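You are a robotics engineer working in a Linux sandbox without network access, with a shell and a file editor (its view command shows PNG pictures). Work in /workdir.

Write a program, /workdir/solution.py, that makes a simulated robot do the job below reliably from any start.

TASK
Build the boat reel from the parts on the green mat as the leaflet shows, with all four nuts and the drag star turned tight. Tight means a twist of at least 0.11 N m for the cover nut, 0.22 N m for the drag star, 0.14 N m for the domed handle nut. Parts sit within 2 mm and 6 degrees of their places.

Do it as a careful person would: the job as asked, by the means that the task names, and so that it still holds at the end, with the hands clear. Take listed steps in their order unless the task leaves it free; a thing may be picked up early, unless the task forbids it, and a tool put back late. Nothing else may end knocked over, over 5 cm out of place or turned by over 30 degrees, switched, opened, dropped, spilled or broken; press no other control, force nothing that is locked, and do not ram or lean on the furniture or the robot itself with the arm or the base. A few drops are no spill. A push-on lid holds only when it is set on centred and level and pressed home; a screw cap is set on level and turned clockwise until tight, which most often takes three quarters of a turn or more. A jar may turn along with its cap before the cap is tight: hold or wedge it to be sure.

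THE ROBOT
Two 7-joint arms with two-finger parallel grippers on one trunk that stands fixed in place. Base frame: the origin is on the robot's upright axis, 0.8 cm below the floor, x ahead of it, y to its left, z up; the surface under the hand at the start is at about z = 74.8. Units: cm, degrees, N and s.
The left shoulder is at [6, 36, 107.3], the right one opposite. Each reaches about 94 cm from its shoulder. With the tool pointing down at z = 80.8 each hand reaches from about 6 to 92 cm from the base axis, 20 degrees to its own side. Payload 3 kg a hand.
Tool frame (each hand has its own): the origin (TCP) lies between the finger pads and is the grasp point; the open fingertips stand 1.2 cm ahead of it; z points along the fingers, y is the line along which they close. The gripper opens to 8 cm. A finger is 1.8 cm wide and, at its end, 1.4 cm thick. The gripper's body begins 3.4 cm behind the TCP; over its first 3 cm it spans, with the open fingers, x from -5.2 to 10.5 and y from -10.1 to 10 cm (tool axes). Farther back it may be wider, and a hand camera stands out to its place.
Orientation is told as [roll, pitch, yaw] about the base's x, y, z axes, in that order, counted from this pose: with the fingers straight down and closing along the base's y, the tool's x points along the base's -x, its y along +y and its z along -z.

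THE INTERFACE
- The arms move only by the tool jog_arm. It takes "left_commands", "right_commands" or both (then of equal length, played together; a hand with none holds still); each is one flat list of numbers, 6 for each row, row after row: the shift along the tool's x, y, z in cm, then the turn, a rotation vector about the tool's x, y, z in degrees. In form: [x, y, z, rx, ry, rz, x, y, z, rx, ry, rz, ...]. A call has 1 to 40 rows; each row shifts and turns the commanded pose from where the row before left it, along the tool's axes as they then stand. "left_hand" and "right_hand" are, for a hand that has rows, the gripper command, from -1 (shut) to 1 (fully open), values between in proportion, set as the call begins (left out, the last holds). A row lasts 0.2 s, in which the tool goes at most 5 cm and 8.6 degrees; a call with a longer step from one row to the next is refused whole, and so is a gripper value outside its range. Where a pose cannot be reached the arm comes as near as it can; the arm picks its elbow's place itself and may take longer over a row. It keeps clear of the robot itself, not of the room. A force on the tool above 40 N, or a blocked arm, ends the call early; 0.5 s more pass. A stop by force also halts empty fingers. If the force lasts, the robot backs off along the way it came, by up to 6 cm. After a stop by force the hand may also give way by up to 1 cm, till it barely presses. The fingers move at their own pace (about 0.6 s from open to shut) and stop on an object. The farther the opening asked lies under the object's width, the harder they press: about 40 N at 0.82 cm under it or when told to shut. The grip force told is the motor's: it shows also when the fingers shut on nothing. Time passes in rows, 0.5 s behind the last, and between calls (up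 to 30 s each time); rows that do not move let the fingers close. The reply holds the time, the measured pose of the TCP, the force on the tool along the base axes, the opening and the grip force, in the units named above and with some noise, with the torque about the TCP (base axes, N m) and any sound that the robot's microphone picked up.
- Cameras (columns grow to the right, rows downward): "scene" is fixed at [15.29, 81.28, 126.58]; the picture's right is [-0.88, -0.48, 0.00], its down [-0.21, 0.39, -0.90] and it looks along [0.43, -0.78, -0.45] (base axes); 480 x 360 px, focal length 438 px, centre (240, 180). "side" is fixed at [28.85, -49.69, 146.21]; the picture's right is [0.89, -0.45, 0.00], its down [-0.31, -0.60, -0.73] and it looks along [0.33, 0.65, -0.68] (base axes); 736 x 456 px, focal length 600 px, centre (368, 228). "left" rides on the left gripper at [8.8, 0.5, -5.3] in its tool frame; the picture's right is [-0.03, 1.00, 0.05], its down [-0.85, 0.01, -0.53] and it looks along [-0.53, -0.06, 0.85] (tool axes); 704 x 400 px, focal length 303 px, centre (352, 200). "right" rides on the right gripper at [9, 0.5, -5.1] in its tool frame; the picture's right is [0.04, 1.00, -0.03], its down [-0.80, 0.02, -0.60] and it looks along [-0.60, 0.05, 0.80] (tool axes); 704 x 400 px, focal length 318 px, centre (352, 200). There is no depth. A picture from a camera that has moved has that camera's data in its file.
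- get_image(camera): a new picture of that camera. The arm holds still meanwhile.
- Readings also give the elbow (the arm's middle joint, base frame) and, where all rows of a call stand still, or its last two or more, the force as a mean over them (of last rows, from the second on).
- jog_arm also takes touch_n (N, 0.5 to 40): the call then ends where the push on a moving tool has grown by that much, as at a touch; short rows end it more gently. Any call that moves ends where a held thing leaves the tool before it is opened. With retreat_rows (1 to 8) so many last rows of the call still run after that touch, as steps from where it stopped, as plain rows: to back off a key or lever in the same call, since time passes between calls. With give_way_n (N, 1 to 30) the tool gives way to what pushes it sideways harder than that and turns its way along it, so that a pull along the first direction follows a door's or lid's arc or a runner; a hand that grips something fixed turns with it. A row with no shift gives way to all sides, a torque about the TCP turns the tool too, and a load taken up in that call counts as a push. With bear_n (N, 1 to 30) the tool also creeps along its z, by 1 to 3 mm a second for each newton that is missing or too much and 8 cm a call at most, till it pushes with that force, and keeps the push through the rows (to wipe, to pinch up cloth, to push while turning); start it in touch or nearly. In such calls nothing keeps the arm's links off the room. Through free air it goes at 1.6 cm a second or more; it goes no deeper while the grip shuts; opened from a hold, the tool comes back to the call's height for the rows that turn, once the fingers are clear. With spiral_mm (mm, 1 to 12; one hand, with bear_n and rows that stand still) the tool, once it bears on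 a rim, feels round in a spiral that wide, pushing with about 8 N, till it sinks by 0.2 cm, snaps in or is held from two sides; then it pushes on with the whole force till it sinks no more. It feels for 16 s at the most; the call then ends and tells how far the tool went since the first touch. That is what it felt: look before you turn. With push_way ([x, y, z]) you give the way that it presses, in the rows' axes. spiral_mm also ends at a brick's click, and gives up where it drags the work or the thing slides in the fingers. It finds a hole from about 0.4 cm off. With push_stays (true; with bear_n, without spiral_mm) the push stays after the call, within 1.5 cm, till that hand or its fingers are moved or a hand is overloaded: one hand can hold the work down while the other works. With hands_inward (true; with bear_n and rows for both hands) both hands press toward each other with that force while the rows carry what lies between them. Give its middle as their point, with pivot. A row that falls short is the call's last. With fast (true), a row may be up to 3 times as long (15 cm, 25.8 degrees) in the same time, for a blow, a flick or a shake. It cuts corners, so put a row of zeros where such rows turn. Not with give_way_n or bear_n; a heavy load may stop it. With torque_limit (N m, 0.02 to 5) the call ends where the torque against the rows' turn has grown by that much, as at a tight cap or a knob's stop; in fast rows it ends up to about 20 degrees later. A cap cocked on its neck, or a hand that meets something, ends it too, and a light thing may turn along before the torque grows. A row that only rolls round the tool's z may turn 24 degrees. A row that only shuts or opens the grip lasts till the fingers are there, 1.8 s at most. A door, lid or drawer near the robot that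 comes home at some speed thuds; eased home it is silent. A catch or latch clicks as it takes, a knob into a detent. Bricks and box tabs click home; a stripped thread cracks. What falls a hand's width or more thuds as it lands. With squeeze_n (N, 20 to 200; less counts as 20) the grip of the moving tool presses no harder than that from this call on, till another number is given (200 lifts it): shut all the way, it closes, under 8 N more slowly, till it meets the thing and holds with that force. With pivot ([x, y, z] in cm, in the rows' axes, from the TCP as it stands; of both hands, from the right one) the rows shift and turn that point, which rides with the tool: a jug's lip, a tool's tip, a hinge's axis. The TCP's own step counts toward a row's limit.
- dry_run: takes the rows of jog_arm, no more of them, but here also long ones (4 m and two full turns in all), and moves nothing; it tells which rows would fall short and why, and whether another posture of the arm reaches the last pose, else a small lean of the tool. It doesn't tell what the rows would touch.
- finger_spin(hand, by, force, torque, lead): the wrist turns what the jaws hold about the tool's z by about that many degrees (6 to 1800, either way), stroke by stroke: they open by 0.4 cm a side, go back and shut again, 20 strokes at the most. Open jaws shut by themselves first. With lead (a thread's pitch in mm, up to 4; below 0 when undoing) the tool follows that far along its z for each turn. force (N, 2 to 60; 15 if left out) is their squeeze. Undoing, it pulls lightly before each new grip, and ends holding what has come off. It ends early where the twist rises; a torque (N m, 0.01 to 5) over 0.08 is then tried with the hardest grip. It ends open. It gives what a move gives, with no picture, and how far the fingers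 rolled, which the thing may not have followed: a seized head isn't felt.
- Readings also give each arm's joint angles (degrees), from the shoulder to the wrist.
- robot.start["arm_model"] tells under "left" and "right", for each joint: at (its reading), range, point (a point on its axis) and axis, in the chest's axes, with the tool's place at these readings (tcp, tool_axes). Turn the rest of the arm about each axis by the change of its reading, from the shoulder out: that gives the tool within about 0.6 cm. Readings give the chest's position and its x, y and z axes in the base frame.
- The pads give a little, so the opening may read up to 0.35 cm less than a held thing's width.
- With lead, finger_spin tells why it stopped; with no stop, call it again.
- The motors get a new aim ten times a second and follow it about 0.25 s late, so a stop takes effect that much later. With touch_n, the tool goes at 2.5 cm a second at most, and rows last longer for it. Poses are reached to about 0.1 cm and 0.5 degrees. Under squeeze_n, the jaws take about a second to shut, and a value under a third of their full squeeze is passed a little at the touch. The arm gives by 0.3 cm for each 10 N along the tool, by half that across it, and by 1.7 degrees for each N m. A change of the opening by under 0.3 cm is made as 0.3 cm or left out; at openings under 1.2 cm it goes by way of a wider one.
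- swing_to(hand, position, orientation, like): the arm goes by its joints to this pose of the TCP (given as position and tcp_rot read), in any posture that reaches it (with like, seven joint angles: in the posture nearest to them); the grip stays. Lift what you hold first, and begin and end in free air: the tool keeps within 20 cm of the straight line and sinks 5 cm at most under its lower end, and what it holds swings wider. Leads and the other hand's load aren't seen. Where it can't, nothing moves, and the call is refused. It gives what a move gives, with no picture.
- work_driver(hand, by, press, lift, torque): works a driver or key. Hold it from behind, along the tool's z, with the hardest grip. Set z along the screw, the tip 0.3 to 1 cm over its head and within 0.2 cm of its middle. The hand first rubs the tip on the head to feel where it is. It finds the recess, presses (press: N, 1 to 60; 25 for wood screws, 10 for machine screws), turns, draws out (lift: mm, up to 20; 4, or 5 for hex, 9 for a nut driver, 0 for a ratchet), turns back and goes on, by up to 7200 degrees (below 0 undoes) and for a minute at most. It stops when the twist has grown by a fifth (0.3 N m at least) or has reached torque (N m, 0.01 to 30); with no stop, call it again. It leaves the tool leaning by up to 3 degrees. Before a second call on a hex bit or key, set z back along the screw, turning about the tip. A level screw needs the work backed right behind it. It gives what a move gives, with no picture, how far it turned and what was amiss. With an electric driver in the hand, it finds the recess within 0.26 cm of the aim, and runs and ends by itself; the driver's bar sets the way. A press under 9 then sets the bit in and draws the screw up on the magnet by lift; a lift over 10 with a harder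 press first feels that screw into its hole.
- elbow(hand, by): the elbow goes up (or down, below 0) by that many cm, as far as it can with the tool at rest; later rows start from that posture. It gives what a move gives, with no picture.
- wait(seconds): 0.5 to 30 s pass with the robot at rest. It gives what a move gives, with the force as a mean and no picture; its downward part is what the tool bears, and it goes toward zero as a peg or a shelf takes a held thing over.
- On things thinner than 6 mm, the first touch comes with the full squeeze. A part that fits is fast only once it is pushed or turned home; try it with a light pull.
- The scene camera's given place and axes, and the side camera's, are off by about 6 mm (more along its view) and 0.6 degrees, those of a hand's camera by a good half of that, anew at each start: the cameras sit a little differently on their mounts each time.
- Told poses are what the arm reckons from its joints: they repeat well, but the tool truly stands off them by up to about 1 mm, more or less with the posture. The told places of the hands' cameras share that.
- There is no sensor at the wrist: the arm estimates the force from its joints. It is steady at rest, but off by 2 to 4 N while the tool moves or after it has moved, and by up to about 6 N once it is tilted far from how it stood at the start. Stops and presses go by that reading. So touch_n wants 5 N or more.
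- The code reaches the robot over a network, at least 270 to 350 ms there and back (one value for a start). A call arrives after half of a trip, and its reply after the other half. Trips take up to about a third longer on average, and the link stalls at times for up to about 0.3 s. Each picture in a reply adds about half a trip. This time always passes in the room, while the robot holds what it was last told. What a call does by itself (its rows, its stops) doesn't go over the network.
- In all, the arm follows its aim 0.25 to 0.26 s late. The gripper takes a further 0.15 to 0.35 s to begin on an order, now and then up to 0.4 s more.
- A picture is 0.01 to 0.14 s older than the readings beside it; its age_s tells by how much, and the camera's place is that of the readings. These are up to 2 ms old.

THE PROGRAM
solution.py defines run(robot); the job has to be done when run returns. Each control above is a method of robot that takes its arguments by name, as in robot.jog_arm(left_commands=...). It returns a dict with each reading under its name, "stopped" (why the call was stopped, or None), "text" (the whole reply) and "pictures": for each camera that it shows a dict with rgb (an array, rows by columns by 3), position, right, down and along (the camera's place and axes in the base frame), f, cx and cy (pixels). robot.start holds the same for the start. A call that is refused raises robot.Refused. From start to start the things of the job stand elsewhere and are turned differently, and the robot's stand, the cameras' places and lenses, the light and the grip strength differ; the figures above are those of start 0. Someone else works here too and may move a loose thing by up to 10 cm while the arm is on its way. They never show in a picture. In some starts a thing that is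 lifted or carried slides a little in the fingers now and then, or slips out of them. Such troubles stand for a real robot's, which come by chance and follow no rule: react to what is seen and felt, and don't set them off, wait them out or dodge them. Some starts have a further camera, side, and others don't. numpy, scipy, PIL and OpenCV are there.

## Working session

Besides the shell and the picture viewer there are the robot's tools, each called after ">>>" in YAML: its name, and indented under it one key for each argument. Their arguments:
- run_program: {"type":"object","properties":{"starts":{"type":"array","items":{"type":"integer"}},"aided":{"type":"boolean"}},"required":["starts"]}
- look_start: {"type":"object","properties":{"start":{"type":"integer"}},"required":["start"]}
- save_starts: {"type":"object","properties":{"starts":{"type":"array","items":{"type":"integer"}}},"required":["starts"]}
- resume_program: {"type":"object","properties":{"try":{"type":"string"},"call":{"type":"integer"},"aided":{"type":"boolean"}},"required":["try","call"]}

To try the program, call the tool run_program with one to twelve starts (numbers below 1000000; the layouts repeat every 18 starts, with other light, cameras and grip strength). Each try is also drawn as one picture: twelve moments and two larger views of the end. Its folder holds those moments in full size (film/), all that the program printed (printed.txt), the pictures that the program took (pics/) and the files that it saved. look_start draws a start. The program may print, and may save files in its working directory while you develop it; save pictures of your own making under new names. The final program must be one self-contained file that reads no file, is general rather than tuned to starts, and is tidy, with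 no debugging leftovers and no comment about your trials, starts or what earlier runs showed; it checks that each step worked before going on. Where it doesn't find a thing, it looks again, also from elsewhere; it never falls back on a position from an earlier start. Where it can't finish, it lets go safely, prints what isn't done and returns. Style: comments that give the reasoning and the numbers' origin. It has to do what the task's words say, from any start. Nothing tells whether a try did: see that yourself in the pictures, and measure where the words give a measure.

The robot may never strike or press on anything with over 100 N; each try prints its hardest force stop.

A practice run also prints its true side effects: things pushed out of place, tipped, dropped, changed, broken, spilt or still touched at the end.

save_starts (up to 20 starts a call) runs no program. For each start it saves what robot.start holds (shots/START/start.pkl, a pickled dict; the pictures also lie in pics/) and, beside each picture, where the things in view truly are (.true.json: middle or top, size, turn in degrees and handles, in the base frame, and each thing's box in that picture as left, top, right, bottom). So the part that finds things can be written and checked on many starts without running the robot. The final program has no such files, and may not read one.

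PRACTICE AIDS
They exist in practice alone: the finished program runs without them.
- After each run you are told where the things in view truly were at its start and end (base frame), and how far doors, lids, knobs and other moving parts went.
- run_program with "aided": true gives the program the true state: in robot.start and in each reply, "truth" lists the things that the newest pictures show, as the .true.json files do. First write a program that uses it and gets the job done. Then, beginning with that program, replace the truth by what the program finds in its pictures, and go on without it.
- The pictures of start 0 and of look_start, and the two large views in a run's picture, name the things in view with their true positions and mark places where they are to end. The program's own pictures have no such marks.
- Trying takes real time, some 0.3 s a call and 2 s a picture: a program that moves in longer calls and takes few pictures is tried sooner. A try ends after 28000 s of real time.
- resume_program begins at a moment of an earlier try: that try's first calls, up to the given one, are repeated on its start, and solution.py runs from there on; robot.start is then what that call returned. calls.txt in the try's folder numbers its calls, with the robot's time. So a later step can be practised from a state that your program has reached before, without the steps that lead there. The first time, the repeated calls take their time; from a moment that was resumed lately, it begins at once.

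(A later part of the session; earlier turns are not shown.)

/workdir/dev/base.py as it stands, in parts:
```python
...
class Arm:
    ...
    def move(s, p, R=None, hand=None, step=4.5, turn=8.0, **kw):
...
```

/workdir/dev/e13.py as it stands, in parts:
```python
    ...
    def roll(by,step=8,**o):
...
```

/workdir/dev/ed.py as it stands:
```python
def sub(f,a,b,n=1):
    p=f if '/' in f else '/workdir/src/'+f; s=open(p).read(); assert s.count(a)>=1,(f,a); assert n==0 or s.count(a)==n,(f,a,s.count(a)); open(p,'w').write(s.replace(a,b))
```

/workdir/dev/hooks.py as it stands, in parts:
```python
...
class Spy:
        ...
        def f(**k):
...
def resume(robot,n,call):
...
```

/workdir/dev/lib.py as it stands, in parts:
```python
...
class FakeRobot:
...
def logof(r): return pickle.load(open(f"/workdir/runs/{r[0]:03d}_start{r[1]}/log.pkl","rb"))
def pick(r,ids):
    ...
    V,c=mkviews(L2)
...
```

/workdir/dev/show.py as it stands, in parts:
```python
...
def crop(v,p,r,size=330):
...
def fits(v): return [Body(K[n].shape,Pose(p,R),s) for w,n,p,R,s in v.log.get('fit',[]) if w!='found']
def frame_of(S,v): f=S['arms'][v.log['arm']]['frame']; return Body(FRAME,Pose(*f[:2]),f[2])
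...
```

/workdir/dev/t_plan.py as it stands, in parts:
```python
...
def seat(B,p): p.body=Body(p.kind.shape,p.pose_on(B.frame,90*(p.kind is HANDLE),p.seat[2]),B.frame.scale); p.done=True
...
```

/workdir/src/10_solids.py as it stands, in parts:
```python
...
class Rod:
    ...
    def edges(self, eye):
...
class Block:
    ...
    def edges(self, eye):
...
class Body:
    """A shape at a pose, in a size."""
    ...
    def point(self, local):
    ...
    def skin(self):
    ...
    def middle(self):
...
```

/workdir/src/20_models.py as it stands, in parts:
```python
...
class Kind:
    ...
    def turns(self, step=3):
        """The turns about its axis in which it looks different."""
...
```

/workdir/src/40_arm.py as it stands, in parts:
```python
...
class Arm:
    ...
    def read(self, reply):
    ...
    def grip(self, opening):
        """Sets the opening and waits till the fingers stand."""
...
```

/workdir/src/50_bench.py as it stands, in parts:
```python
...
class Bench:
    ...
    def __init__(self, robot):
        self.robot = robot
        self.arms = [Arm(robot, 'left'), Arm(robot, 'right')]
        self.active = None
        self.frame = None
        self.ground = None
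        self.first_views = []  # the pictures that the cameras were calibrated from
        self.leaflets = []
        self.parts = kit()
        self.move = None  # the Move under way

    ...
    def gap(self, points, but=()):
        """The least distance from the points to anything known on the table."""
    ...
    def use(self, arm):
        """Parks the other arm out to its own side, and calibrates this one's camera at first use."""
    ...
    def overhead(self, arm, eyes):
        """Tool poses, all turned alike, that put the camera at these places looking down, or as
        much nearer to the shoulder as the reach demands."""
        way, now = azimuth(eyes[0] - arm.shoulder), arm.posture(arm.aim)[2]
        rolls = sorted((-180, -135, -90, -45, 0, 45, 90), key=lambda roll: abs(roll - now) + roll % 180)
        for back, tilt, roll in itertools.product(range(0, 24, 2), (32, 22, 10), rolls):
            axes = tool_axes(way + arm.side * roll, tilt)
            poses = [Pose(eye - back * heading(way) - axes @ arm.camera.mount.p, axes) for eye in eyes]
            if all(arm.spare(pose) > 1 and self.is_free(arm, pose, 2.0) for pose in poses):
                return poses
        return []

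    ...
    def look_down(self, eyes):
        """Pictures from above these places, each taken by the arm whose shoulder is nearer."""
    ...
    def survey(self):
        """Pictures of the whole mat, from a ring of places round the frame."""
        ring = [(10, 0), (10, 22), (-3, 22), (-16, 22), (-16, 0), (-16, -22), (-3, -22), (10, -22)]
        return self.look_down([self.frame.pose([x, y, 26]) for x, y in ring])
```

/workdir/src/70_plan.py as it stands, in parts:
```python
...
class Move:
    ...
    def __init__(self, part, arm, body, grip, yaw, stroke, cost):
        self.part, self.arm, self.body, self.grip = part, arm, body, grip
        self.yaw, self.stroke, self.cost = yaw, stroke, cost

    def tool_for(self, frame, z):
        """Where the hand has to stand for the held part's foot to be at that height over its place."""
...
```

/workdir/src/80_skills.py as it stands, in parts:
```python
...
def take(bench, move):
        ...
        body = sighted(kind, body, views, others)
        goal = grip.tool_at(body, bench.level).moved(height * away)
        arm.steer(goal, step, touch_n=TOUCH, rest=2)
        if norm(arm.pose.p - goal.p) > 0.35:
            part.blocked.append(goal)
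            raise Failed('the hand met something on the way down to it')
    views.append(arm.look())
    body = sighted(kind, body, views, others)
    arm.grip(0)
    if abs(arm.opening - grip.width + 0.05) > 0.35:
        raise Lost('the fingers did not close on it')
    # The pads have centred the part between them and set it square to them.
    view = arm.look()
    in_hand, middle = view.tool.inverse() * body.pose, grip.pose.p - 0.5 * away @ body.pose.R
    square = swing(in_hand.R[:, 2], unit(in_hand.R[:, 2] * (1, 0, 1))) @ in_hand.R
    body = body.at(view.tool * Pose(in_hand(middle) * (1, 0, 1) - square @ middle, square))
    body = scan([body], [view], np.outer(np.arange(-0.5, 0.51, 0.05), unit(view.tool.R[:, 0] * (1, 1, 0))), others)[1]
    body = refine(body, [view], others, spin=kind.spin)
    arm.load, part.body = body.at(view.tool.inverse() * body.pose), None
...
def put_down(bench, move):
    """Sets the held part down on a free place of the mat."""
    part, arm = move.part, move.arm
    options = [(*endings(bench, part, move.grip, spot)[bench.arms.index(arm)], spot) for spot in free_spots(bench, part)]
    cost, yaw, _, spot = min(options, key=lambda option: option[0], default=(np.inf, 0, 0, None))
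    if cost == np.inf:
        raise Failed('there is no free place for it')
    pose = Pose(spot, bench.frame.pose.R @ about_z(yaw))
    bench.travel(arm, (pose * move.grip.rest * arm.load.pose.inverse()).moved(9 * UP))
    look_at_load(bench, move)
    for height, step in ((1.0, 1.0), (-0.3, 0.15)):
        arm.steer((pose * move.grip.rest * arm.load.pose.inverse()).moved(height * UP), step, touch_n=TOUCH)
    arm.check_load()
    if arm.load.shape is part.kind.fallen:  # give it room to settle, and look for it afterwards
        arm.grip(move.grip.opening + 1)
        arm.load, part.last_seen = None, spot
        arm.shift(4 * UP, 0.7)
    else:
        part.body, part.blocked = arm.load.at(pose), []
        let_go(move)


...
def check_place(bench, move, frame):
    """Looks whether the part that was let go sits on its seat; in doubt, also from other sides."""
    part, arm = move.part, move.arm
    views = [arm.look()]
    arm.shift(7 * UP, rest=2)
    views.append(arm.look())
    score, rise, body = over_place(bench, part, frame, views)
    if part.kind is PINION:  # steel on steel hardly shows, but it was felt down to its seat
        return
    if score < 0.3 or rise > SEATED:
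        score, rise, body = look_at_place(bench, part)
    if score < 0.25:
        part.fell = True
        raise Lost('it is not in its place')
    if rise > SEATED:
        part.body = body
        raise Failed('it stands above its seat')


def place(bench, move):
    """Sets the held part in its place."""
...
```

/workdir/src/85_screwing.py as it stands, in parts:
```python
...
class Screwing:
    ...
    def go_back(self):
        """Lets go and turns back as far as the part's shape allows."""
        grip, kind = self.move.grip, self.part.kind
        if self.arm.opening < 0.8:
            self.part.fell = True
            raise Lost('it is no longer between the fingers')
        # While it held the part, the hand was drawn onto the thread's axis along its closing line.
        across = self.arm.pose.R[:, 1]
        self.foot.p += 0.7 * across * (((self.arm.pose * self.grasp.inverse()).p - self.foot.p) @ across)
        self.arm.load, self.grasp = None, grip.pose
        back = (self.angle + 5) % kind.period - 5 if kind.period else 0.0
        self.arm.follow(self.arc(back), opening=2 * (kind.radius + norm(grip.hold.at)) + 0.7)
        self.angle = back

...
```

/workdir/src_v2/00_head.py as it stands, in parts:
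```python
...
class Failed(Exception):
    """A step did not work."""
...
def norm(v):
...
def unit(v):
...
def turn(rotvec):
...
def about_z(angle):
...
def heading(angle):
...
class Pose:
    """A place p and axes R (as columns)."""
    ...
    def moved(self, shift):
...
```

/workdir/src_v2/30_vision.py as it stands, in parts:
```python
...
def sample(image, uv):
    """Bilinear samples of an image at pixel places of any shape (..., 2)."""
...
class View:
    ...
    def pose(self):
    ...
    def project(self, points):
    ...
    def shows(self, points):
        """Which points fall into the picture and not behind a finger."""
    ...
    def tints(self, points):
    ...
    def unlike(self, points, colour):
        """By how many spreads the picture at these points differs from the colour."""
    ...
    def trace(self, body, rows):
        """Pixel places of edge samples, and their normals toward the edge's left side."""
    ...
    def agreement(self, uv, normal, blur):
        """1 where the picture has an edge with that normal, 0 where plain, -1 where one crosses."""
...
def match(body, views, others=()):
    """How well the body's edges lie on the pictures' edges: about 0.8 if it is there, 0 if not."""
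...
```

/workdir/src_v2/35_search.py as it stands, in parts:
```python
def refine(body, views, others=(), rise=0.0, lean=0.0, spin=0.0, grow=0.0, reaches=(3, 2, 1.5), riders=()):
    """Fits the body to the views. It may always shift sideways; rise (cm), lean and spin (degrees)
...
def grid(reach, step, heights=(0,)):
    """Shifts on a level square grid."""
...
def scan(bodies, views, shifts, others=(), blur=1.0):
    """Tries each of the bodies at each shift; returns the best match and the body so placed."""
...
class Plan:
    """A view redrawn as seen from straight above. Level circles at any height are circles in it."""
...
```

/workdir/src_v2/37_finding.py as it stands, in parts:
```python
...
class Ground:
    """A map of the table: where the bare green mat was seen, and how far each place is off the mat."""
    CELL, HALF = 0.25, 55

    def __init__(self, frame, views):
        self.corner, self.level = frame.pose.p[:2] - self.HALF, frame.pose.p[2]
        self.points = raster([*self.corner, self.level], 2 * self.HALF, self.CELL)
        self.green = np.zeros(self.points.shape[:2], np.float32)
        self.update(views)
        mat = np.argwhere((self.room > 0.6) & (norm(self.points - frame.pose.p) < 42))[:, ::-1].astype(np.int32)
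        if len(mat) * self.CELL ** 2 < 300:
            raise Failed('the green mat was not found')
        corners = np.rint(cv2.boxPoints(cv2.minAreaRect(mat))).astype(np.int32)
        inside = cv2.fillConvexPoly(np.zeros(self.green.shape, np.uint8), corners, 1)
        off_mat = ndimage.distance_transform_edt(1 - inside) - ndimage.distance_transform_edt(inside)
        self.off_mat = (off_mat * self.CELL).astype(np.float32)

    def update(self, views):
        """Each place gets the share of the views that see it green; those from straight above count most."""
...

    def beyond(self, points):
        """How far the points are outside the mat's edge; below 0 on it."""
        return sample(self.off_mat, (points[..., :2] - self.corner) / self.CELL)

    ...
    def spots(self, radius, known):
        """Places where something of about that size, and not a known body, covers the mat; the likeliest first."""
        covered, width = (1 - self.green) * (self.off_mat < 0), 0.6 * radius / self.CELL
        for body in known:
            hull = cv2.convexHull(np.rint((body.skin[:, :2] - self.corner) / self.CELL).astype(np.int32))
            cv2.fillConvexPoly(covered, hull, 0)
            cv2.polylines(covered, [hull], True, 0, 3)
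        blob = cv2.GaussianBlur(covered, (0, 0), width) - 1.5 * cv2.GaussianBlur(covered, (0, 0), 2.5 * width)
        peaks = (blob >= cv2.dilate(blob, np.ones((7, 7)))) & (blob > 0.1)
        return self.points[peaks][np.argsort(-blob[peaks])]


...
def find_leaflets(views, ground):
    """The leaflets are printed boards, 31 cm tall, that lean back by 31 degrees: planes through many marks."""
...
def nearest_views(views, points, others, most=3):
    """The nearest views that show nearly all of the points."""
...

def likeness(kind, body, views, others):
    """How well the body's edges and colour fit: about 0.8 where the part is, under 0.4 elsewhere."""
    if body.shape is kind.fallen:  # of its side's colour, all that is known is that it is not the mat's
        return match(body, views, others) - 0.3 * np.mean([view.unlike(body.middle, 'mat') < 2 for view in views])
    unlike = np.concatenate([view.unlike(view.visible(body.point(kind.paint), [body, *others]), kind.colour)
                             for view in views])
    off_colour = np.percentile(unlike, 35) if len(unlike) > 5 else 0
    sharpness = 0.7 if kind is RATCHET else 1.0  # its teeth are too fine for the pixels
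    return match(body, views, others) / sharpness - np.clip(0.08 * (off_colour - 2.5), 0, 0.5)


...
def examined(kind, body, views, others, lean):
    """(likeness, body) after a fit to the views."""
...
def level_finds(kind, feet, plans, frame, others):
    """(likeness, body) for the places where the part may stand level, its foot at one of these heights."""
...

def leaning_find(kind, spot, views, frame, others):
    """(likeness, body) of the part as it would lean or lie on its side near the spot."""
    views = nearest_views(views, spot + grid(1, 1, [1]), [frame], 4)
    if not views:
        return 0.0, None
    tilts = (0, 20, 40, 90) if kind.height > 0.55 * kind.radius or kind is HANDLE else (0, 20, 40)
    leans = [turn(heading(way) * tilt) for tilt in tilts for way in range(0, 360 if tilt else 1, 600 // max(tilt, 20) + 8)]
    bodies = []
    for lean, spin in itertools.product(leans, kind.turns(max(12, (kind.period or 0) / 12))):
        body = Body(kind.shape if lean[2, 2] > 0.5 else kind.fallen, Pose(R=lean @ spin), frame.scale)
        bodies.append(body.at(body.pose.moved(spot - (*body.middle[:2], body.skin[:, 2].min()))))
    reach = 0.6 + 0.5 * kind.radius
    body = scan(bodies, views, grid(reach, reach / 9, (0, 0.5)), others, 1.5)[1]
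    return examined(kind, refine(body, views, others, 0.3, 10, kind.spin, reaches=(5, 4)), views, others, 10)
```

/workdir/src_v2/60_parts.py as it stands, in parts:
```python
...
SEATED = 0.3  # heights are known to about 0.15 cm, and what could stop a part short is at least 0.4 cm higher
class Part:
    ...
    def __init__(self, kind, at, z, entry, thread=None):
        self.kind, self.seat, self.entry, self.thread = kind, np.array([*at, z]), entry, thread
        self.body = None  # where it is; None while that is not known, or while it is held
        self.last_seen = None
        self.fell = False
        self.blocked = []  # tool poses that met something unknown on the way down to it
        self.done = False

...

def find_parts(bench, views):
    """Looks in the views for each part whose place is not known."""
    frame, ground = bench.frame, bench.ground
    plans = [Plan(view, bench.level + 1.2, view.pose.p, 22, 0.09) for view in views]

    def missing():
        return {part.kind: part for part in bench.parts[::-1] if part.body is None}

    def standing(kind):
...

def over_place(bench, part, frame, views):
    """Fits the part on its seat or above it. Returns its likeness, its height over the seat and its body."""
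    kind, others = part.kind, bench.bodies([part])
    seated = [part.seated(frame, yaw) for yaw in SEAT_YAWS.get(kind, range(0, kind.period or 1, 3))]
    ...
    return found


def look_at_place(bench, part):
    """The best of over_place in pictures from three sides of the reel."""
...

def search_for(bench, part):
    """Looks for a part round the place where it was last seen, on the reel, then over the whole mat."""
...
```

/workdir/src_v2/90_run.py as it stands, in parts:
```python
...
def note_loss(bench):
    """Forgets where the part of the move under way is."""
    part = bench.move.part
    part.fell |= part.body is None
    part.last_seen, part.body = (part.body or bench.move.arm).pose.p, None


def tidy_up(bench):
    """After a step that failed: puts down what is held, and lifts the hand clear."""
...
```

```bash
cd /workdir/dev; cat > x.py <<'E'
from ed import sub
def cut(f,a,b,new):
    p='/workdir/src/'+f; s=open(p).read(); i=s.index(a); j=s.index(b,i) if b else len(s); open(p,'w').write(s[:i]+new+s[j:])
open('ed.py','a').write('''
def cut(f,a,b,new):
    p='/workdir/src/'+f; s=open(p).read(); i=s.index(a); j=s.index(b,i) if b else len(s); open(p,'w').write(s[:i]+new+s[j:])
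''')
sub('37_finding.py','''    """A map of the table: where the bare green mat was seen, and how far each place is off the mat."""''',
'''    """A map of the table: where the bare green mat was seen, how far each place is off the mat, and
    what has changed since the first survey."""''')
sub('37_finding.py','''        self.update(views)
        mat =''','''        self.changed = np.zeros_like(self.green)
        self.before = [(view.pose.p, self.shades(view)) for view in views]
        self.update(views)
        mat =''')
sub('37_finding.py','''    def beyond(self, points):''','''    def shades(self, view):
        return np.where(view.shows(self.points), view.tints(self.points)[..., 2], np.nan).astype(np.float16)

    def compare(self, views):
        """Notes where the views differ from the first ones that were taken from the same places."""
        total, changed = np.full_like(self.green, 0.1), np.zeros_like(self.green)
        for view, (eye, before) in itertools.product(views, self.before):
            if norm(view.pose.p - eye) < 1:
                now, shifts = self.shades(view), itertools.product((-1, 0, 1), repeat=2)  # they may lie a cell apart
                steps = np.array([now - np.roll(before, shift, (0, 1)) for shift in shifts], np.float32)
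                step = np.maximum(steps.min(0), -steps.max(0))
                total += np.isfinite(step)
                changed += step > 0.05
        self.changed = changed / total

    def is_foreign(self, point):
        """Whether what lies there is well off the mat and has been there all along."""
        return self.beyond(point) > 9 and sample(self.changed, (point[:2] + grid(1, 0.25)[:, :2] - self.corner) / self.CELL).mean() < 0.1

    def beyond(self, points):''')
sub('37_finding.py','''covers the mat; the likeliest first."""
        covered, width = (1 - self.green) * (self.off_mat < 0), 0.6 * radius / self.CELL
''','''covers the mat or has
        turned up; the likeliest first."""
        covered, width = (1 - self.green) * np.maximum(self.off_mat < 0, 2 * self.changed), 0.6 * radius / self.CELL
''')
cut('37_finding.py','def leaning_find',None,'''def tilted_find(kind, tilts, spot, views, frame, others):
    """(likeness, body) of the part as it would lie near the spot at one of these tilts."""
    views = nearest_views(views, spot + grid(1, 1, [1]), [frame, *others], 4)
    if not views:
        return 0.0, None
    bodies = []
    for tilt, spin in itertools.product(tilts, kind.turns(max(12, (kind.period or 0) / 12))):
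        for way in np.linspace(0, 360, int(1 + 26 * math.sin(math.radians(tilt))), endpoint=False):
            body = Body(kind.shape if tilt < 45 else kind.fallen, Pose(R=turn(heading(way) * tilt) @ spin), frame.scale)
            bodies.append(body.at(body.pose.moved(spot - (*body.middle[:2], body.skin[:, 2].min()))))
    reach = 0.7 + 0.5 * kind.radius
    body = scan(bodies, views, grid(reach, reach / 9, (0.1, 0.5, 1.0)), others, 1.5)[1]
    return examined(kind, refine(body, views, others, 0.3, 10, kind.spin, reaches=(5, 4)), views, others, 10)

''')
cut('60_parts.py','def find_parts','def over_place','''def find_parts(bench, views, least=0.5):
    """Looks in the views for each part whose place is not known."""
    frame, ground = bench.frame, bench.ground
    plans = [Plan(view, bench.level + 1.2, view.pose.p, 22, 0.09) for view in views]

    def missing():
        return {part.kind: part for part in bench.parts[::-1] if part.body is None}

    def standing(kind):
        # The two flat rings come on pegs 2 cm high; a small part may lie on something 1 cm thick.
        feet = [0, 1, 2] if kind in (RATCHET, DISC) else [0, 1] if kind.radius < 3 else [0.1]
        if kind in bench.fallen:  # it may lie on the side plate, or on the topmost wide part of the reel
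            feet.append(max([2.3] + [p.seat[2] + p.kind.mark[2] for p in bench.parts if p.done and p.kind.radii[0] > 3]))
        return level_finds(kind, feet, plans, frame, bench.bodies())

    def is_new(point):
        return not ground.is_foreign(point) and all(body.gap(point[None]) > 0.05 and norm((body.middle - point)[:2]) > 0.7
                                                    for body in bench.bodies())

    def take(finds, least):
        finds = [(kind, score - 0.1 * sum(norm(body.middle - miss) < 1.5 for miss in bench.misses), body) for kind, score, body in finds]
        # The neighbours' kits have parts that look much the same, so those on the mat come first.
        finds.sort(key=lambda f: 0.02 * np.clip(ground.beyond(f[2].middle), 0, 9) - f[1])
        for kind, score, body in finds:
            if kind in missing() and score > least and is_new(body.middle):
                debug('found', kind, score, body)  #DBG
                missing()[kind].body = body if body.pose.tilt > 10 else body.at(Pose(body.pose.p, about_z(body.pose.yaw)))

    take([(kind, *find) for kind in missing() if kind not in bench.fallen for find in standing(kind)], 0.6)
    for kind in missing():  # what is left may be half hidden by another part, lean on something, or have fallen over
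        finds = sorted((find for find in standing(kind) if is_new(find[1].middle)), key=lambda find: -find[0])
        spots = [np.array([*body.middle[:2], bench.level]) for _, body in finds[:4]]
        spots += [spot for spot in ground.spots(kind.radius, bench.bodies()) if all(norm(spot - old) > 0.7 for old in spots)][:5]
        for spot, tilts in itertools.product(spots, [(0, 20, 40), *zip(FALLEN.get(kind, []))]):
            finds.append(tilted_find(kind, tilts, spot, views, frame, bench.bodies()))
        debug('candidates', kind, finds)  #DBG
        # A fit that floats over the table is less likely than one that rests on it.
        take([(kind, score - 0.3 * np.clip(abs(body.skin[:, 2].min() - bench.level) - 0.25, 0, 0.3), body)
              for score, body in finds if body], least)


def take_stock(bench):
    """Maps the table and finds all loose parts afresh."""
    views = bench.survey()
    if bench.ground is None:
        bench.ground = Ground(bench.frame, views + bench.first_views)
        bench.leaflets = find_leaflets(views + bench.first_views, bench.ground)
        views += bench.first_views[1::7]  # two of them show what stands close to the frame
        bench.first_views = []
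    else:
        bench.ground.update(views)
        bench.ground.compare(views)
    for part in bench.parts:
        if not part.done:
            part.body = None
    find_parts(bench, views)


''')
cut('60_parts.py','def search_for',None,'''def look_round(bench, place, least):
    views = bench.look_down([np.array([*place[:2], bench.level + 23]) + 7 * heading(way) for way in (60, 180, 300)])
    bench.ground.update(views)
    find_parts(bench, views, least)


def search_for(bench, part):
    """Looks for a part round the place where it was last seen, on the reel, over the whole mat, and
    at last wherever something unknown lies."""
    if part.last_seen is not None:
        look_round(bench, part.last_seen, 0.6)
    if part.body is None and part.kind in bench.fallen:
        score, rise, body = look_at_place(bench, part)
        if score > 0.45:
            part.body, part.done = body, rise < SEATED and not part.thread
    if part.body is None:
        take_stock(bench)
    for spot in bench.ground.spots(part.kind.radius, bench.bodies())[:3]:
        if part.body is None:
            look_round(bench, spot, 0.45)
    if part.body is None:
        raise Failed('it was not found')

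''')
sub('60_parts.py','        self.fell = False\n','')
sub('50_bench.py','''        self.move = None  # the''','''        self.fallen = set()  # the kinds of which a part has slipped from the fingers
        self.misses = []  # places where a part was thought to be, and was not
        self.move = None  # the''')
sub('80_skills.py','        part.fell = True\n','')
sub('85_screwing.py','            self.part.fell = True\n','')
sub('90_run.py','''    part = bench.move.part
    part.fell |= part.body is None
''','''    part = bench.move.part
    if bench.move.gripped:
        bench.fallen.add(part.kind)
    else:
        bench.misses.append(part.body.middle)
''')
sub('70_plan.py','''        self.yaw, self.stroke, self.cost = yaw, stroke, cost
''','''        self.yaw, self.stroke, self.cost = yaw, stroke, cost
        self.gripped = False
''')
sub('80_skills.py','''    arm.grip(0)
    if abs(arm''','''    arm.grip(0)
    move.gripped = True
    if abs(arm''')
sub('80_skills.py','''        arm.load, part.last_seen = None, spot
''','''        arm.load, part.last_seen = None, spot
        bench.fallen.add(part.kind)
''')
E
python3 x.py; cat >> hooks.py <<'E'
_d0=debug
def debug(w,*a):
    if w=='candidates':
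        F=sorted([f for f in a[1] if f[1]],key=lambda f:-f[0])[:5]; say('  cand',a[0].name,*['%.2f %s t%d lo%.1f;'%(s,b.middle[:2].round(1),b.pose.tilt,b.skin[:,2].min()-BB[0].level) for s,b in F])
    else: _d0(w,*a)
E
cat > ck.py <<'E'
from show import *
exec(open('/workdir/dev/hooks.py').read())
def say(*a): print(*a)
_d1=debug
def debug(w,*a):
    if w=='found': print('found',a[0].name,'%.2f'%a[1],a[2].middle,'t%d'%a[2].pose.tilt)
    if w=='candidates': _d1(w,*a)
def ck(r,call):
    B=resume(FakeRobot(r[1]%18),r,call)[0]
    if not hasattr(B,'fallen'): B.fallen=set(); B.misses=[]; B.ground.changed=B.ground.green*0
    return B
E
cat > x.py <<'E'
from ck import *
B=ck((26,36),231); B.fallen={PLATE}; V,S=pick((26,36),[80,81,82]); B.ground.update(V); t=time.time(); find_parts(B,V,.6); print(time.time()-t)
B=ck((26,40),337); B.fallen={NUT}; V,S=pick((26,40),[109,110,111]); B.ground.update(V); t=time.time(); find_parts(B,V,.6); print(time.time()-t)
L=logof((26,40)); sv_=[i for i,p in enumerate(L) if p['tag']=='survey']; print(sv_[:24])
c=sorted(int(x) for x in os.listdir('/workdir/runs/026_start40/ck'))[-3]
B=ck((26,40),c); B.fallen={NUT}; B.ground.before=[(v.pose.p,B.ground.shades(v)) for v in pick((26,40),sv_[:8])[0]]
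V,S=pick((26,40),range(162,170)); B.ground.update(V); B.ground.compare(V); print(B.ground.spots(.85,B.bodies())[:8,:2].tolist()); t=time.time(); find_parts(B,V); print(time.time()-t)
g=B.ground; sv('a',[cv2.resize((np.dstack([g.changed,g.green*.5,g.green*0])*255).astype('u1')[::-1],None,fx=2,fy=2)],1)
E
python3 x.py
```

```text
Traceback (most recent call last):
  File "/workdir/dev/x.py", line 2, in <module>
    B=ck((26,36),231); B.fallen={PLATE}; V,S=pick((26,36),[80,81,82]); B.ground.update(V); t=time.time(); find_parts(B,V,.6); print(time.time()-t)
                                                                                                          ~~~~~~~~~~^^^^^^^^
  File "/workdir/src/60_parts.py", line 85, in find_parts
    debug('candidates', kind, finds)  #DBG
    ^^^^^
NameError: name 'debug' is not defined
```

View /workdir/v/a.png

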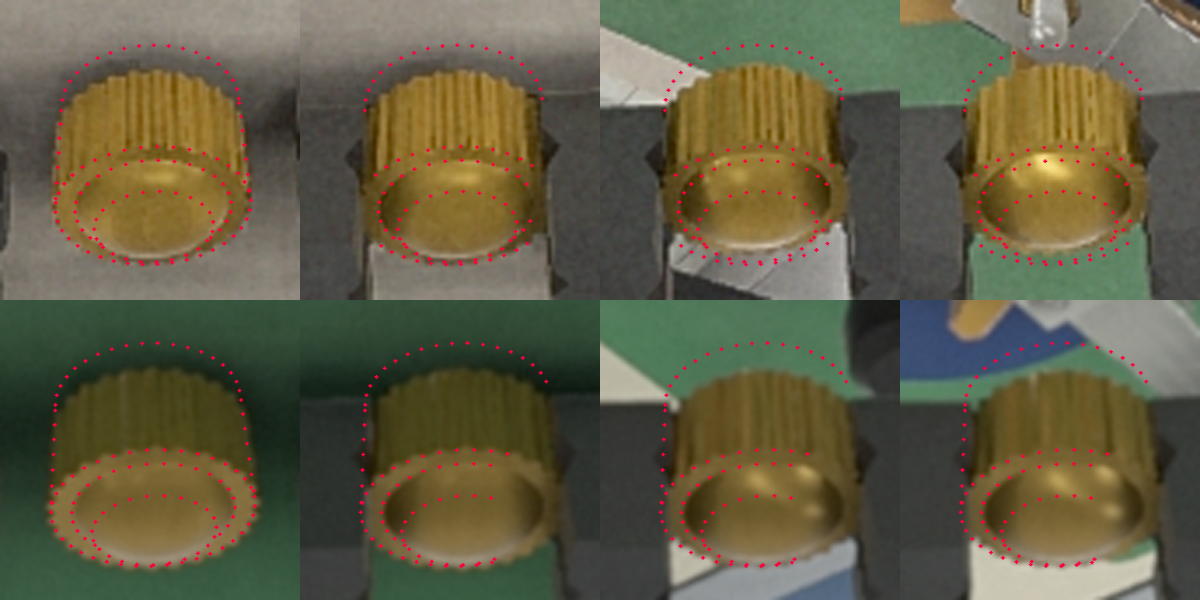

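```bash
cd /workdir/dev; echo 'import lib; lib.debug=debug' >> ck.py; python3 x.py
```

```text
  cand pressure plate 0.91 [62.1 -0.7] t179 lo-0.0; 0.68 [62.2 -0.7] t0 lo0.6; 0.67 [62.2 -0.7] t1 lo0.6; 0.35 [61.  28.1] t35 lo-0.5; 0.35 [58.4 17.4] t3 lo1.0;
found pressure plate 0.91 [62.15 -0.68 75.26] t179
4.097780704498291
  cand cover nut 0.59 [79.2 34.7] t11 lo0.3; 0.57 [79.3 34.9] t16 lo0.1; 0.57 [79.3 34.7] t5 lo0.3; 0.52 [79.4 34.8] t2 lo-0.0; 0.51 [79.4 34.8] t177 lo0.2;
8.210308074951172
[7, 8, 9, 10, 11, 12, 18, 19, 138, 139, 140, 141, 142, 143, 144, 145, 154, 155, 156, 157, 158, 159, 160, 161]
[[52.18206408765097, -8.661099196809616], [46.18206408765097, -9.661099196809616], [46.68206408765097, -8.161099196809616], [51.93206408765097, 9.088900803190384], [39.43206408765097, 28.588900803190384], [53.18206408765097, 11.088900803190384]]
  cand cover nut 0.80 [36.5 35.5] t75 lo0.7; 0.59 [40.1 27.1] t10 lo1.2; 0.42 [ 56.8 -11.9] t5 lo10.9; 0.40 [35.2 35. ] t104 lo-0.2; 0.39 [ 61.8 -11.4] t5 lo10.1;
found cover nut 0.71 [36.47 35.54 74.76] t75
13.853930711746216
```

View /workdir/v/a.png

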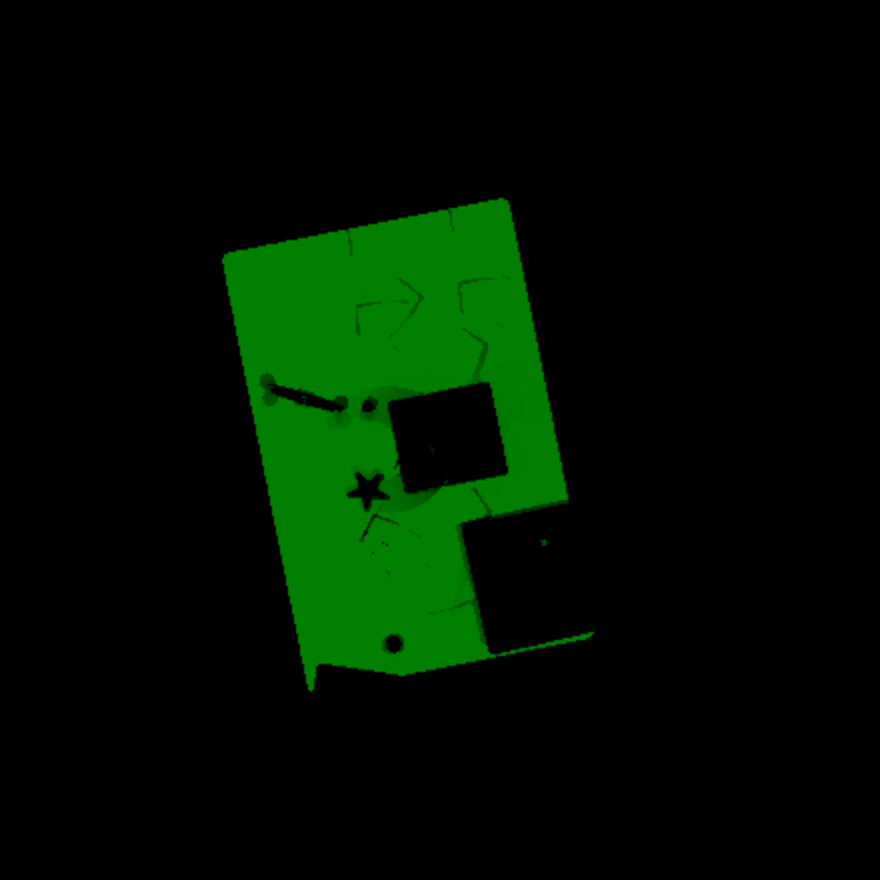

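```bash
cd /workdir/dev; cat > x.py <<'E'
from ck import *
L=logof((26,40)); sv_=[i for i,p in enumerate(L) if p['tag']=='survey']
c=sorted(int(x) for x in os.listdir('/workdir/runs/026_start40/ck'))[-3]
B=ck((26,40),c); B.fallen={NUT}; B.ground.before=[(v.pose.p,B.ground.shades(v)) for v in pick((26,40),sv_[:8])[0]]
V,S=pick((26,40),range(162,170)); B.ground.update(V); B.ground.compare(V)
print([round(min(norm(v.pose.p-e) for e,_ in B.ground.before),2) for v in V], B.ground.changed.max(), V[0].camera.white, [np.isfinite(b).mean() for _,b in B.ground.before])
E
python3 x.py; grep -n "def compare" -A12 ../src/37_finding.py | tail -7
```

```text
[np.float64(1.44), np.float64(1.43), np.float64(1.33), np.float64(1.34), np.float64(1.4), np.float64(1.41), np.float64(1.45), np.float64(1.43)] 0.0 [0.04 0.04 4.59] [np.float64(0.15418388429752067), np.float64(0.14920971074380165), np.float64(0.153150826446281), np.float64(0.1543853305785124), np.float64(0.15425103305785123), np.float64(0.15258264462809917), np.float64(0.18507747933884297), np.float64(0.18492768595041323)]
52-                steps = np.array([now - np.roll(before, shift, (0, 1)) for shift in shifts], np.float32)
53-                step = np.maximum(steps.min(0), -steps.max(0))
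54-                total += np.isfinite(step)
55-                changed += step > 0.05
56-        self.changed = changed / total
57-
58-    def is_foreign(self, point):
```

```bash
cd /workdir/dev; cat > y.py <<'E'
from ed import *
sub('37_finding.py','if norm(view.pose.p - eye) < 1:','if norm(view.pose.p - eye) < 2:')
sub('50_bench.py','''        ring = [(10, 0)''','''        self.use(self.active or self.arms[0])
        ring = [(10, 0)''')
cut('37_finding.py','    def is_foreign','    def beyond','''    def has_changed(self, point):
        return sample(self.changed, ((point + grid(1, 0.25))[:, :2] - self.corner) / self.CELL).mean() > 0.1

''')
sub('60_parts.py','''    def is_new(point):
        return not ground.is_foreign(point) and all(body.gap(point[None]) > 0.05 and norm((body.middle - point)[:2]) > 0.7
                                                    for body in bench.bodies())
''','''    def is_new(kind, point):
        # What has lain off the mat all along is a neighbour's.
        return ((ground.beyond(point) < (2 if kind in bench.fallen else 9) or ground.has_changed(point))
                and all(body.gap(point[None]) > 0.05 and norm((body.middle - point)[:2]) > 0.7 for body in bench.bodies()))
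''')
sub('60_parts.py','is_new(body.middle)','is_new(kind, body.middle)')
sub('60_parts.py','is_new(find[1].middle)','is_new(kind, find[1].middle)')
E
python3 y.py; cat >> x.py <<'E'
print(B.ground.spots(.85,B.bodies())[:12,:2].round(1).tolist()); t=time.time(); find_parts(B,V); print(time.time()-t)
g=B.ground; sv('a',[cv2.resize((np.dstack([g.changed,g.green*.5,g.green*0])*255).astype('u1')[::-1],None,fx=1.6,fy=1.6)],1)
E
python3 x.py | tail -n +2
```

```text
[[23.9, 1.3], [26.2, 22.6], [39.2, -24.4], [61.4, -30.2], [72.2, 54.8], [71.2, 58.6], [34.7, -11.9], [36.7, -9.9], [37.2, -13.4], [42.4, -20.7], [34.4, 0.6], [22.7, 20.1]]
  cand cover nut 0.80 [36.5 35.5] t75 lo0.7; 0.75 [45.3 60.4] t2 lo-0.6; 0.74 [45.3 60.4] t3 lo-0.7; 0.47 [45.4 60.1] t146 lo-0.3; 0.40 [35.2 35. ] t104 lo-0.2;
found cover nut 0.71 [36.47 35.54 74.76] t75
9.146148681640625
```

View /workdir/v/a.png

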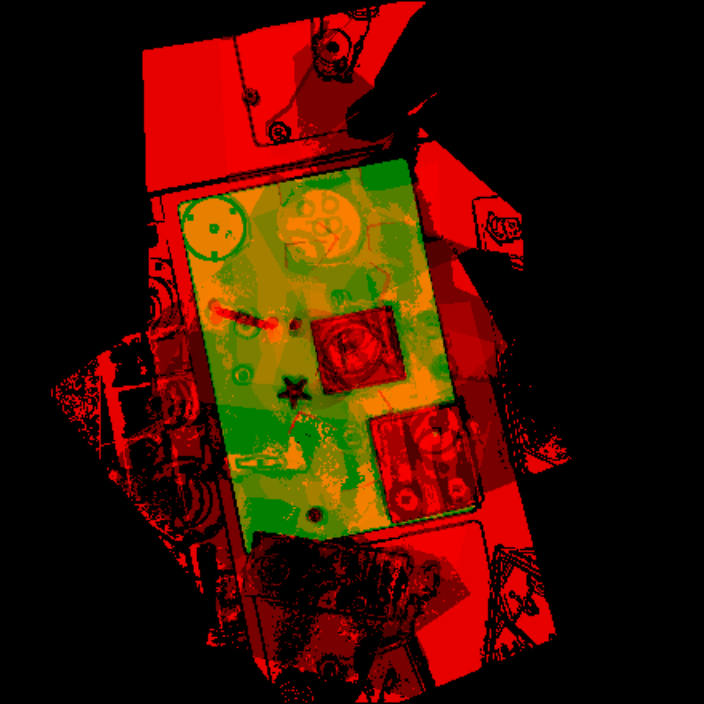

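```bash
cd /workdir/dev; cat > y.py <<'E'
from ed import *
sub('37_finding.py','''                step = np.maximum(steps.min(0), -steps.max(0))
''','''                steps -= np.nanmedian(steps[4])  # the exposure varies
                step = np.maximum(steps.min(0), -steps.max(0))
''')
sub('37_finding.py','step > 0.05','step > 0.06')
E
python3 y.py; python3 x.py | tail -n +2
```

```text
[[70.7, 58.1], [22.4, 19.6], [23.9, 1.3], [29.7, 43.1], [31.9, 36.3], [72.2, 54.8], [30.4, -6.2], [39.4, -24.4], [41.7, 3.1], [87.7, -8.7], [86.2, -8.2], [29.9, 39.6]]
  cand cover nut 0.80 [36.5 35.5] t75 lo0.7; 0.43 [31.8 35.1] t88 lo0.9; 0.40 [35.2 35. ] t104 lo-0.2; 0.32 [67.2 26.8] t95 lo0.3; 0.29 [66.8 27.1] t77 lo0.2;
found cover nut 0.71 [36.47 35.54 74.76] t75
9.774492025375366
```

View /workdir/v/a.png

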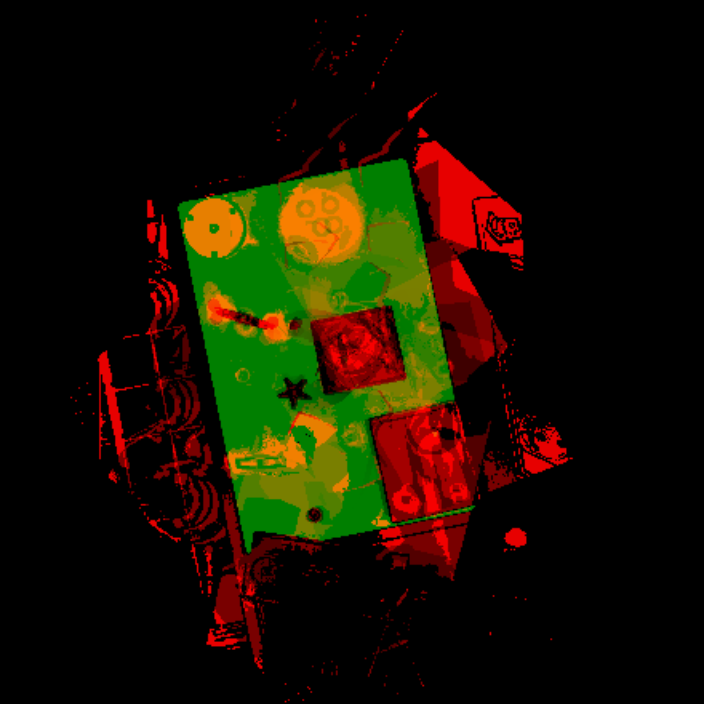

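```bash
cd /workdir/dev; cat > y.py <<'E'
from ed import *
sub('37_finding.py','''                steps -= np.nanmedian(steps[4])  # the exposure varies
''','')
cut('37_finding.py','    def shades','    def compare','''    def shades(self, view):
        """How bright each place is against the 6 cm round it, which leaves out the exposure and most shadows."""
        grey = sample(view.smooth, view.project(self.points)).mean(2)
        shades = np.log((grey + 15) / (cv2.medianBlur(np.rint(grey).astype(np.uint8), 25) + 15.0))
        return np.where(view.shows(self.points), shades, np.nan).astype(np.float16)

''')
sub('37_finding.py','self.changed = changed / total','self.changed = changed / total * (self.off_mat < 25)')
sub('37_finding.py','np.full_like(self.green, 0.1), np.zeros','np.full_like(self.green, 0.5), np.zeros')
sub('37_finding.py','2 * self.changed','self.changed')
E
python3 y.py; cat >> x.py <<'E'
b=[p.body for p in B.parts if p.kind is NUT and not p.done and p.body][0]; a=[cv2.resize((np.dstack([g.changed,g.green*.5,g.green*0])*255).astype('u1')[::-1],(400,400))]
p=np.array([36.47,35.54,74.76]); a+=[crop(v,p,5,400) for v in V if v.shows(p[None])[0]][:2]; sv('a',a,3)
E
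python3 x.py | tail -n +2
```

```text
[[34.9, 34.6], [52.4, -8.7], [86.7, -7.9], [42.9, 46.3], [46.9, -27.7], [30.2, -6.2], [91.2, 10.8], [29.7, 42.8], [37.2, 45.1], [23.7, 1.3], [24.9, 6.1], [71.2, 58.6]]
  cand cover nut 0.80 [36.5 35.5] t75 lo0.7; 0.73 [ 47.5 -28.8] t49 lo0.0; 0.40 [35.2 35. ] t104 lo-0.2; 0.40 [35.5 33.8] t104 lo0.3; 0.32 [67.2 26.8] t95 lo0.3;
found cover nut 0.71 [36.47 35.54 74.76] t75
15.190358638763428
```

View /workdir/v/a.png

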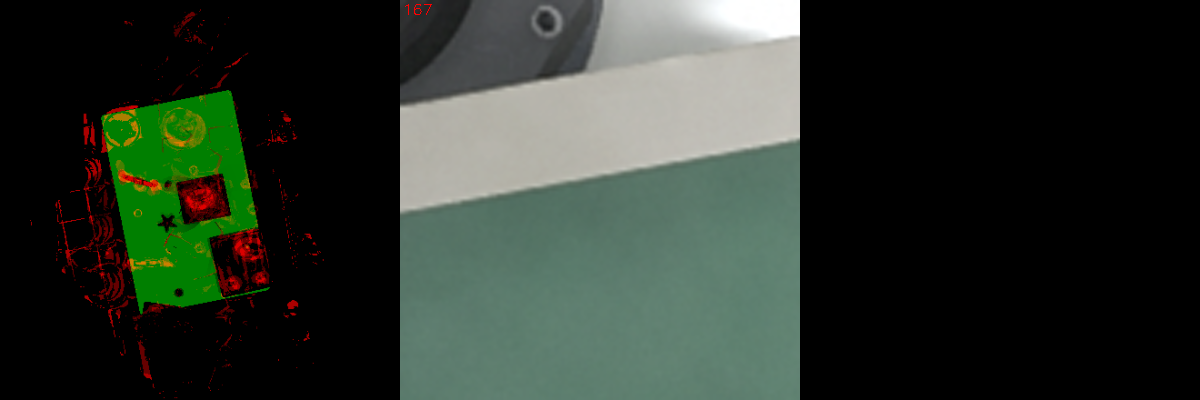

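```bash
cd /workdir/dev; cat > y.py <<'E'
from ed import *
sub('37_finding.py','''    if body.shape is kind.fallen:  # of its side's colour, all that is known is that it is not the mat's
        return match(body, views, others) - 0.3 * np.mean([view.unlike(body.middle, 'mat') < 2 for view in views])
''','''    if body.shape is kind.fallen:
        return np.mean([fallen_likeness(body, view, others) for view in views])
''')
sub('37_finding.py','''def likeness(''','''def fallen_likeness(body, view, others):
    """Seen from the side, the rims alone would fit any straight edge; so the edges along the part's axis
    count as much as those across it. Of its colour, all that is known is that it is not the mat's."""
    uv, normal = view.trace(body, body.edges(view, others))
    across = abs(normal @ unit(view.project(body.point(UP)) - view.project(body.pose.p))) > 0.7
    scores = view.agreement(uv, normal, 1.0)
    return (np.mean([scores[some].sum() / (some.sum() + 2) for some in (across, ~across)])
            - 0.3 * (view.unlike(body.middle, 'mat') < 2))


def likeness(''')
sub('50_bench.py','''        much nearer to the shoulder as the reach demands."""''','''        much nearer to the shoulder, or higher, as the reach and the things on the table demand."""''')
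sub('50_bench.py','''        for back, tilt, roll in itertools.product(range(0, 24, 2), (32, 22, 10), rolls):''','''        shifts = [0 * UP] + [far * off for far in range(2, 24, 2) for off in (-heading(way), UP - heading(way) / 2)]
        for shift, tilt, roll in itertools.product(shifts, (32, 22, 10), rolls):''')
sub('50_bench.py','eye - back * heading(way) - axes','eye + shift - axes')
sub('80_skills.py','''    arm.grip(0)
    move.gripped''','''    if kind in bench.fallen and 180 in FALLEN.get(kind, []) and abs(body.pose.R[2, 2]) > 0.9:
        # From afar, a nut looks much the same either way up.
        spot = np.array([*body.middle[:2], bench.level])
        finds = [tilted_find(kind, [tilt], spot, views, bench.frame, others) for tilt in (0, 180)]
        debug('candidates', kind, finds)  #DBG
        best = max(finds, key=lambda find: find[0])[1]
        if best and best.shape is not body.shape:
            part.body = best
            raise Failed('it lies the other way up')
    arm.grip(0)
    move.gripped''')
E
python3 y.py; python3 x.py | tail -n +2 ; cat > x.py <<'E'
from ck import *
B=ck((26,40),337)
def t(r,ids,kind):
    V,S=pick(r,ids); b=fits(V[-1])[0]; f=frame_of(S,V[0]); spot=np.array([*b.middle[:2],f.pose.p[2]])
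    print(r,kind.name,['%.2f'%tilted_find(kind,[tl],spot,V,f,[])[0] for tl in (0,180)],end='; ')
t((26,40),[112,113,114],NUT); t((26,36),[83,84,85],PLATE); print()
for s in (37,38,42,46):
    L=logof((26,s))
    for i,p in enumerate(L):
        for w,n,*_ in p.get('fit',[]):
            if w=='gripped' and K[n] in (NUT,CAP,PLATE): t((26,s),[i-3,i-2,i-1],K[n])
E
python3 x.py
```

```text
[[34.9, 34.6], [52.4, -8.7], [86.7, -7.9], [42.9, 46.3], [46.9, -27.7], [30.2, -6.2], [91.2, 10.8], [29.7, 42.8], [37.2, 45.1], [23.7, 1.3], [24.9, 6.1], [71.2, 58.6]]
  cand cover nut 0.80 [36.5 35.5] t75 lo0.7; 0.73 [ 47.5 -28.8] t49 lo0.0; 0.29 [43.8 47. ] t52 lo0.8; 0.28 [85.6 -8. ] t47 lo0.4; 0.28 [66.8 27.1] t77 lo0.2;
found cover nut 0.71 [36.47 35.54 74.76] t75
15.193317413330078
(26, 40) cover nut ['0.56', '0.58']; (26, 36) pressure plate ['0.52', '0.86']; 
(26, 37) handle nut ['0.83', '0.61']; (26, 37) pressure plate ['0.73', '0.58']; (26, 37) cover nut ['0.87', '0.54']; (26, 37) cover nut ['0.87', '0.56']; (26, 37) cover nut ['0.88', '0.44']; (26, 37) handle nut ['0.81', '0.57']; (26, 38) pressure plate ['0.80', '0.71']; (26, 38) pressure plate ['0.80', '0.70']; (26, 38) cover nut ['0.88', '0.47']; (26, 38) cover nut ['0.82', '0.42']; (26, 38) cover nut ['0.83', '0.46']; (26, 38) handle nut ['0.80', '0.50']; (26, 42) pressure plate ['0.35', '0.39']; (26, 42) cover nut ['0.88', '0.53']; (26, 42) cover nut ['0.85', '0.52']; (26, 42) pressure plate ['0.81', '0.57']; (26, 42) cover nut ['0.87', '0.51']; (26, 42) cover nut ['0.88', '0.46']; (26, 42) cover nut ['0.88', '0.53']; (26, 42) handle nut ['0.80', '0.47']; (26, 46) cover nut ['0.88', '0.53']; (26, 46) pressure plate ['0.85', '0.42']; (26, 46) cover nut ['0.84', '0.45']; (26, 46) cover nut ['0.87', '0.45']; (26, 46) cover nut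 ['0.87', '0.44']; (26, 46) handle nut ['0.72', '0.45']; 
```

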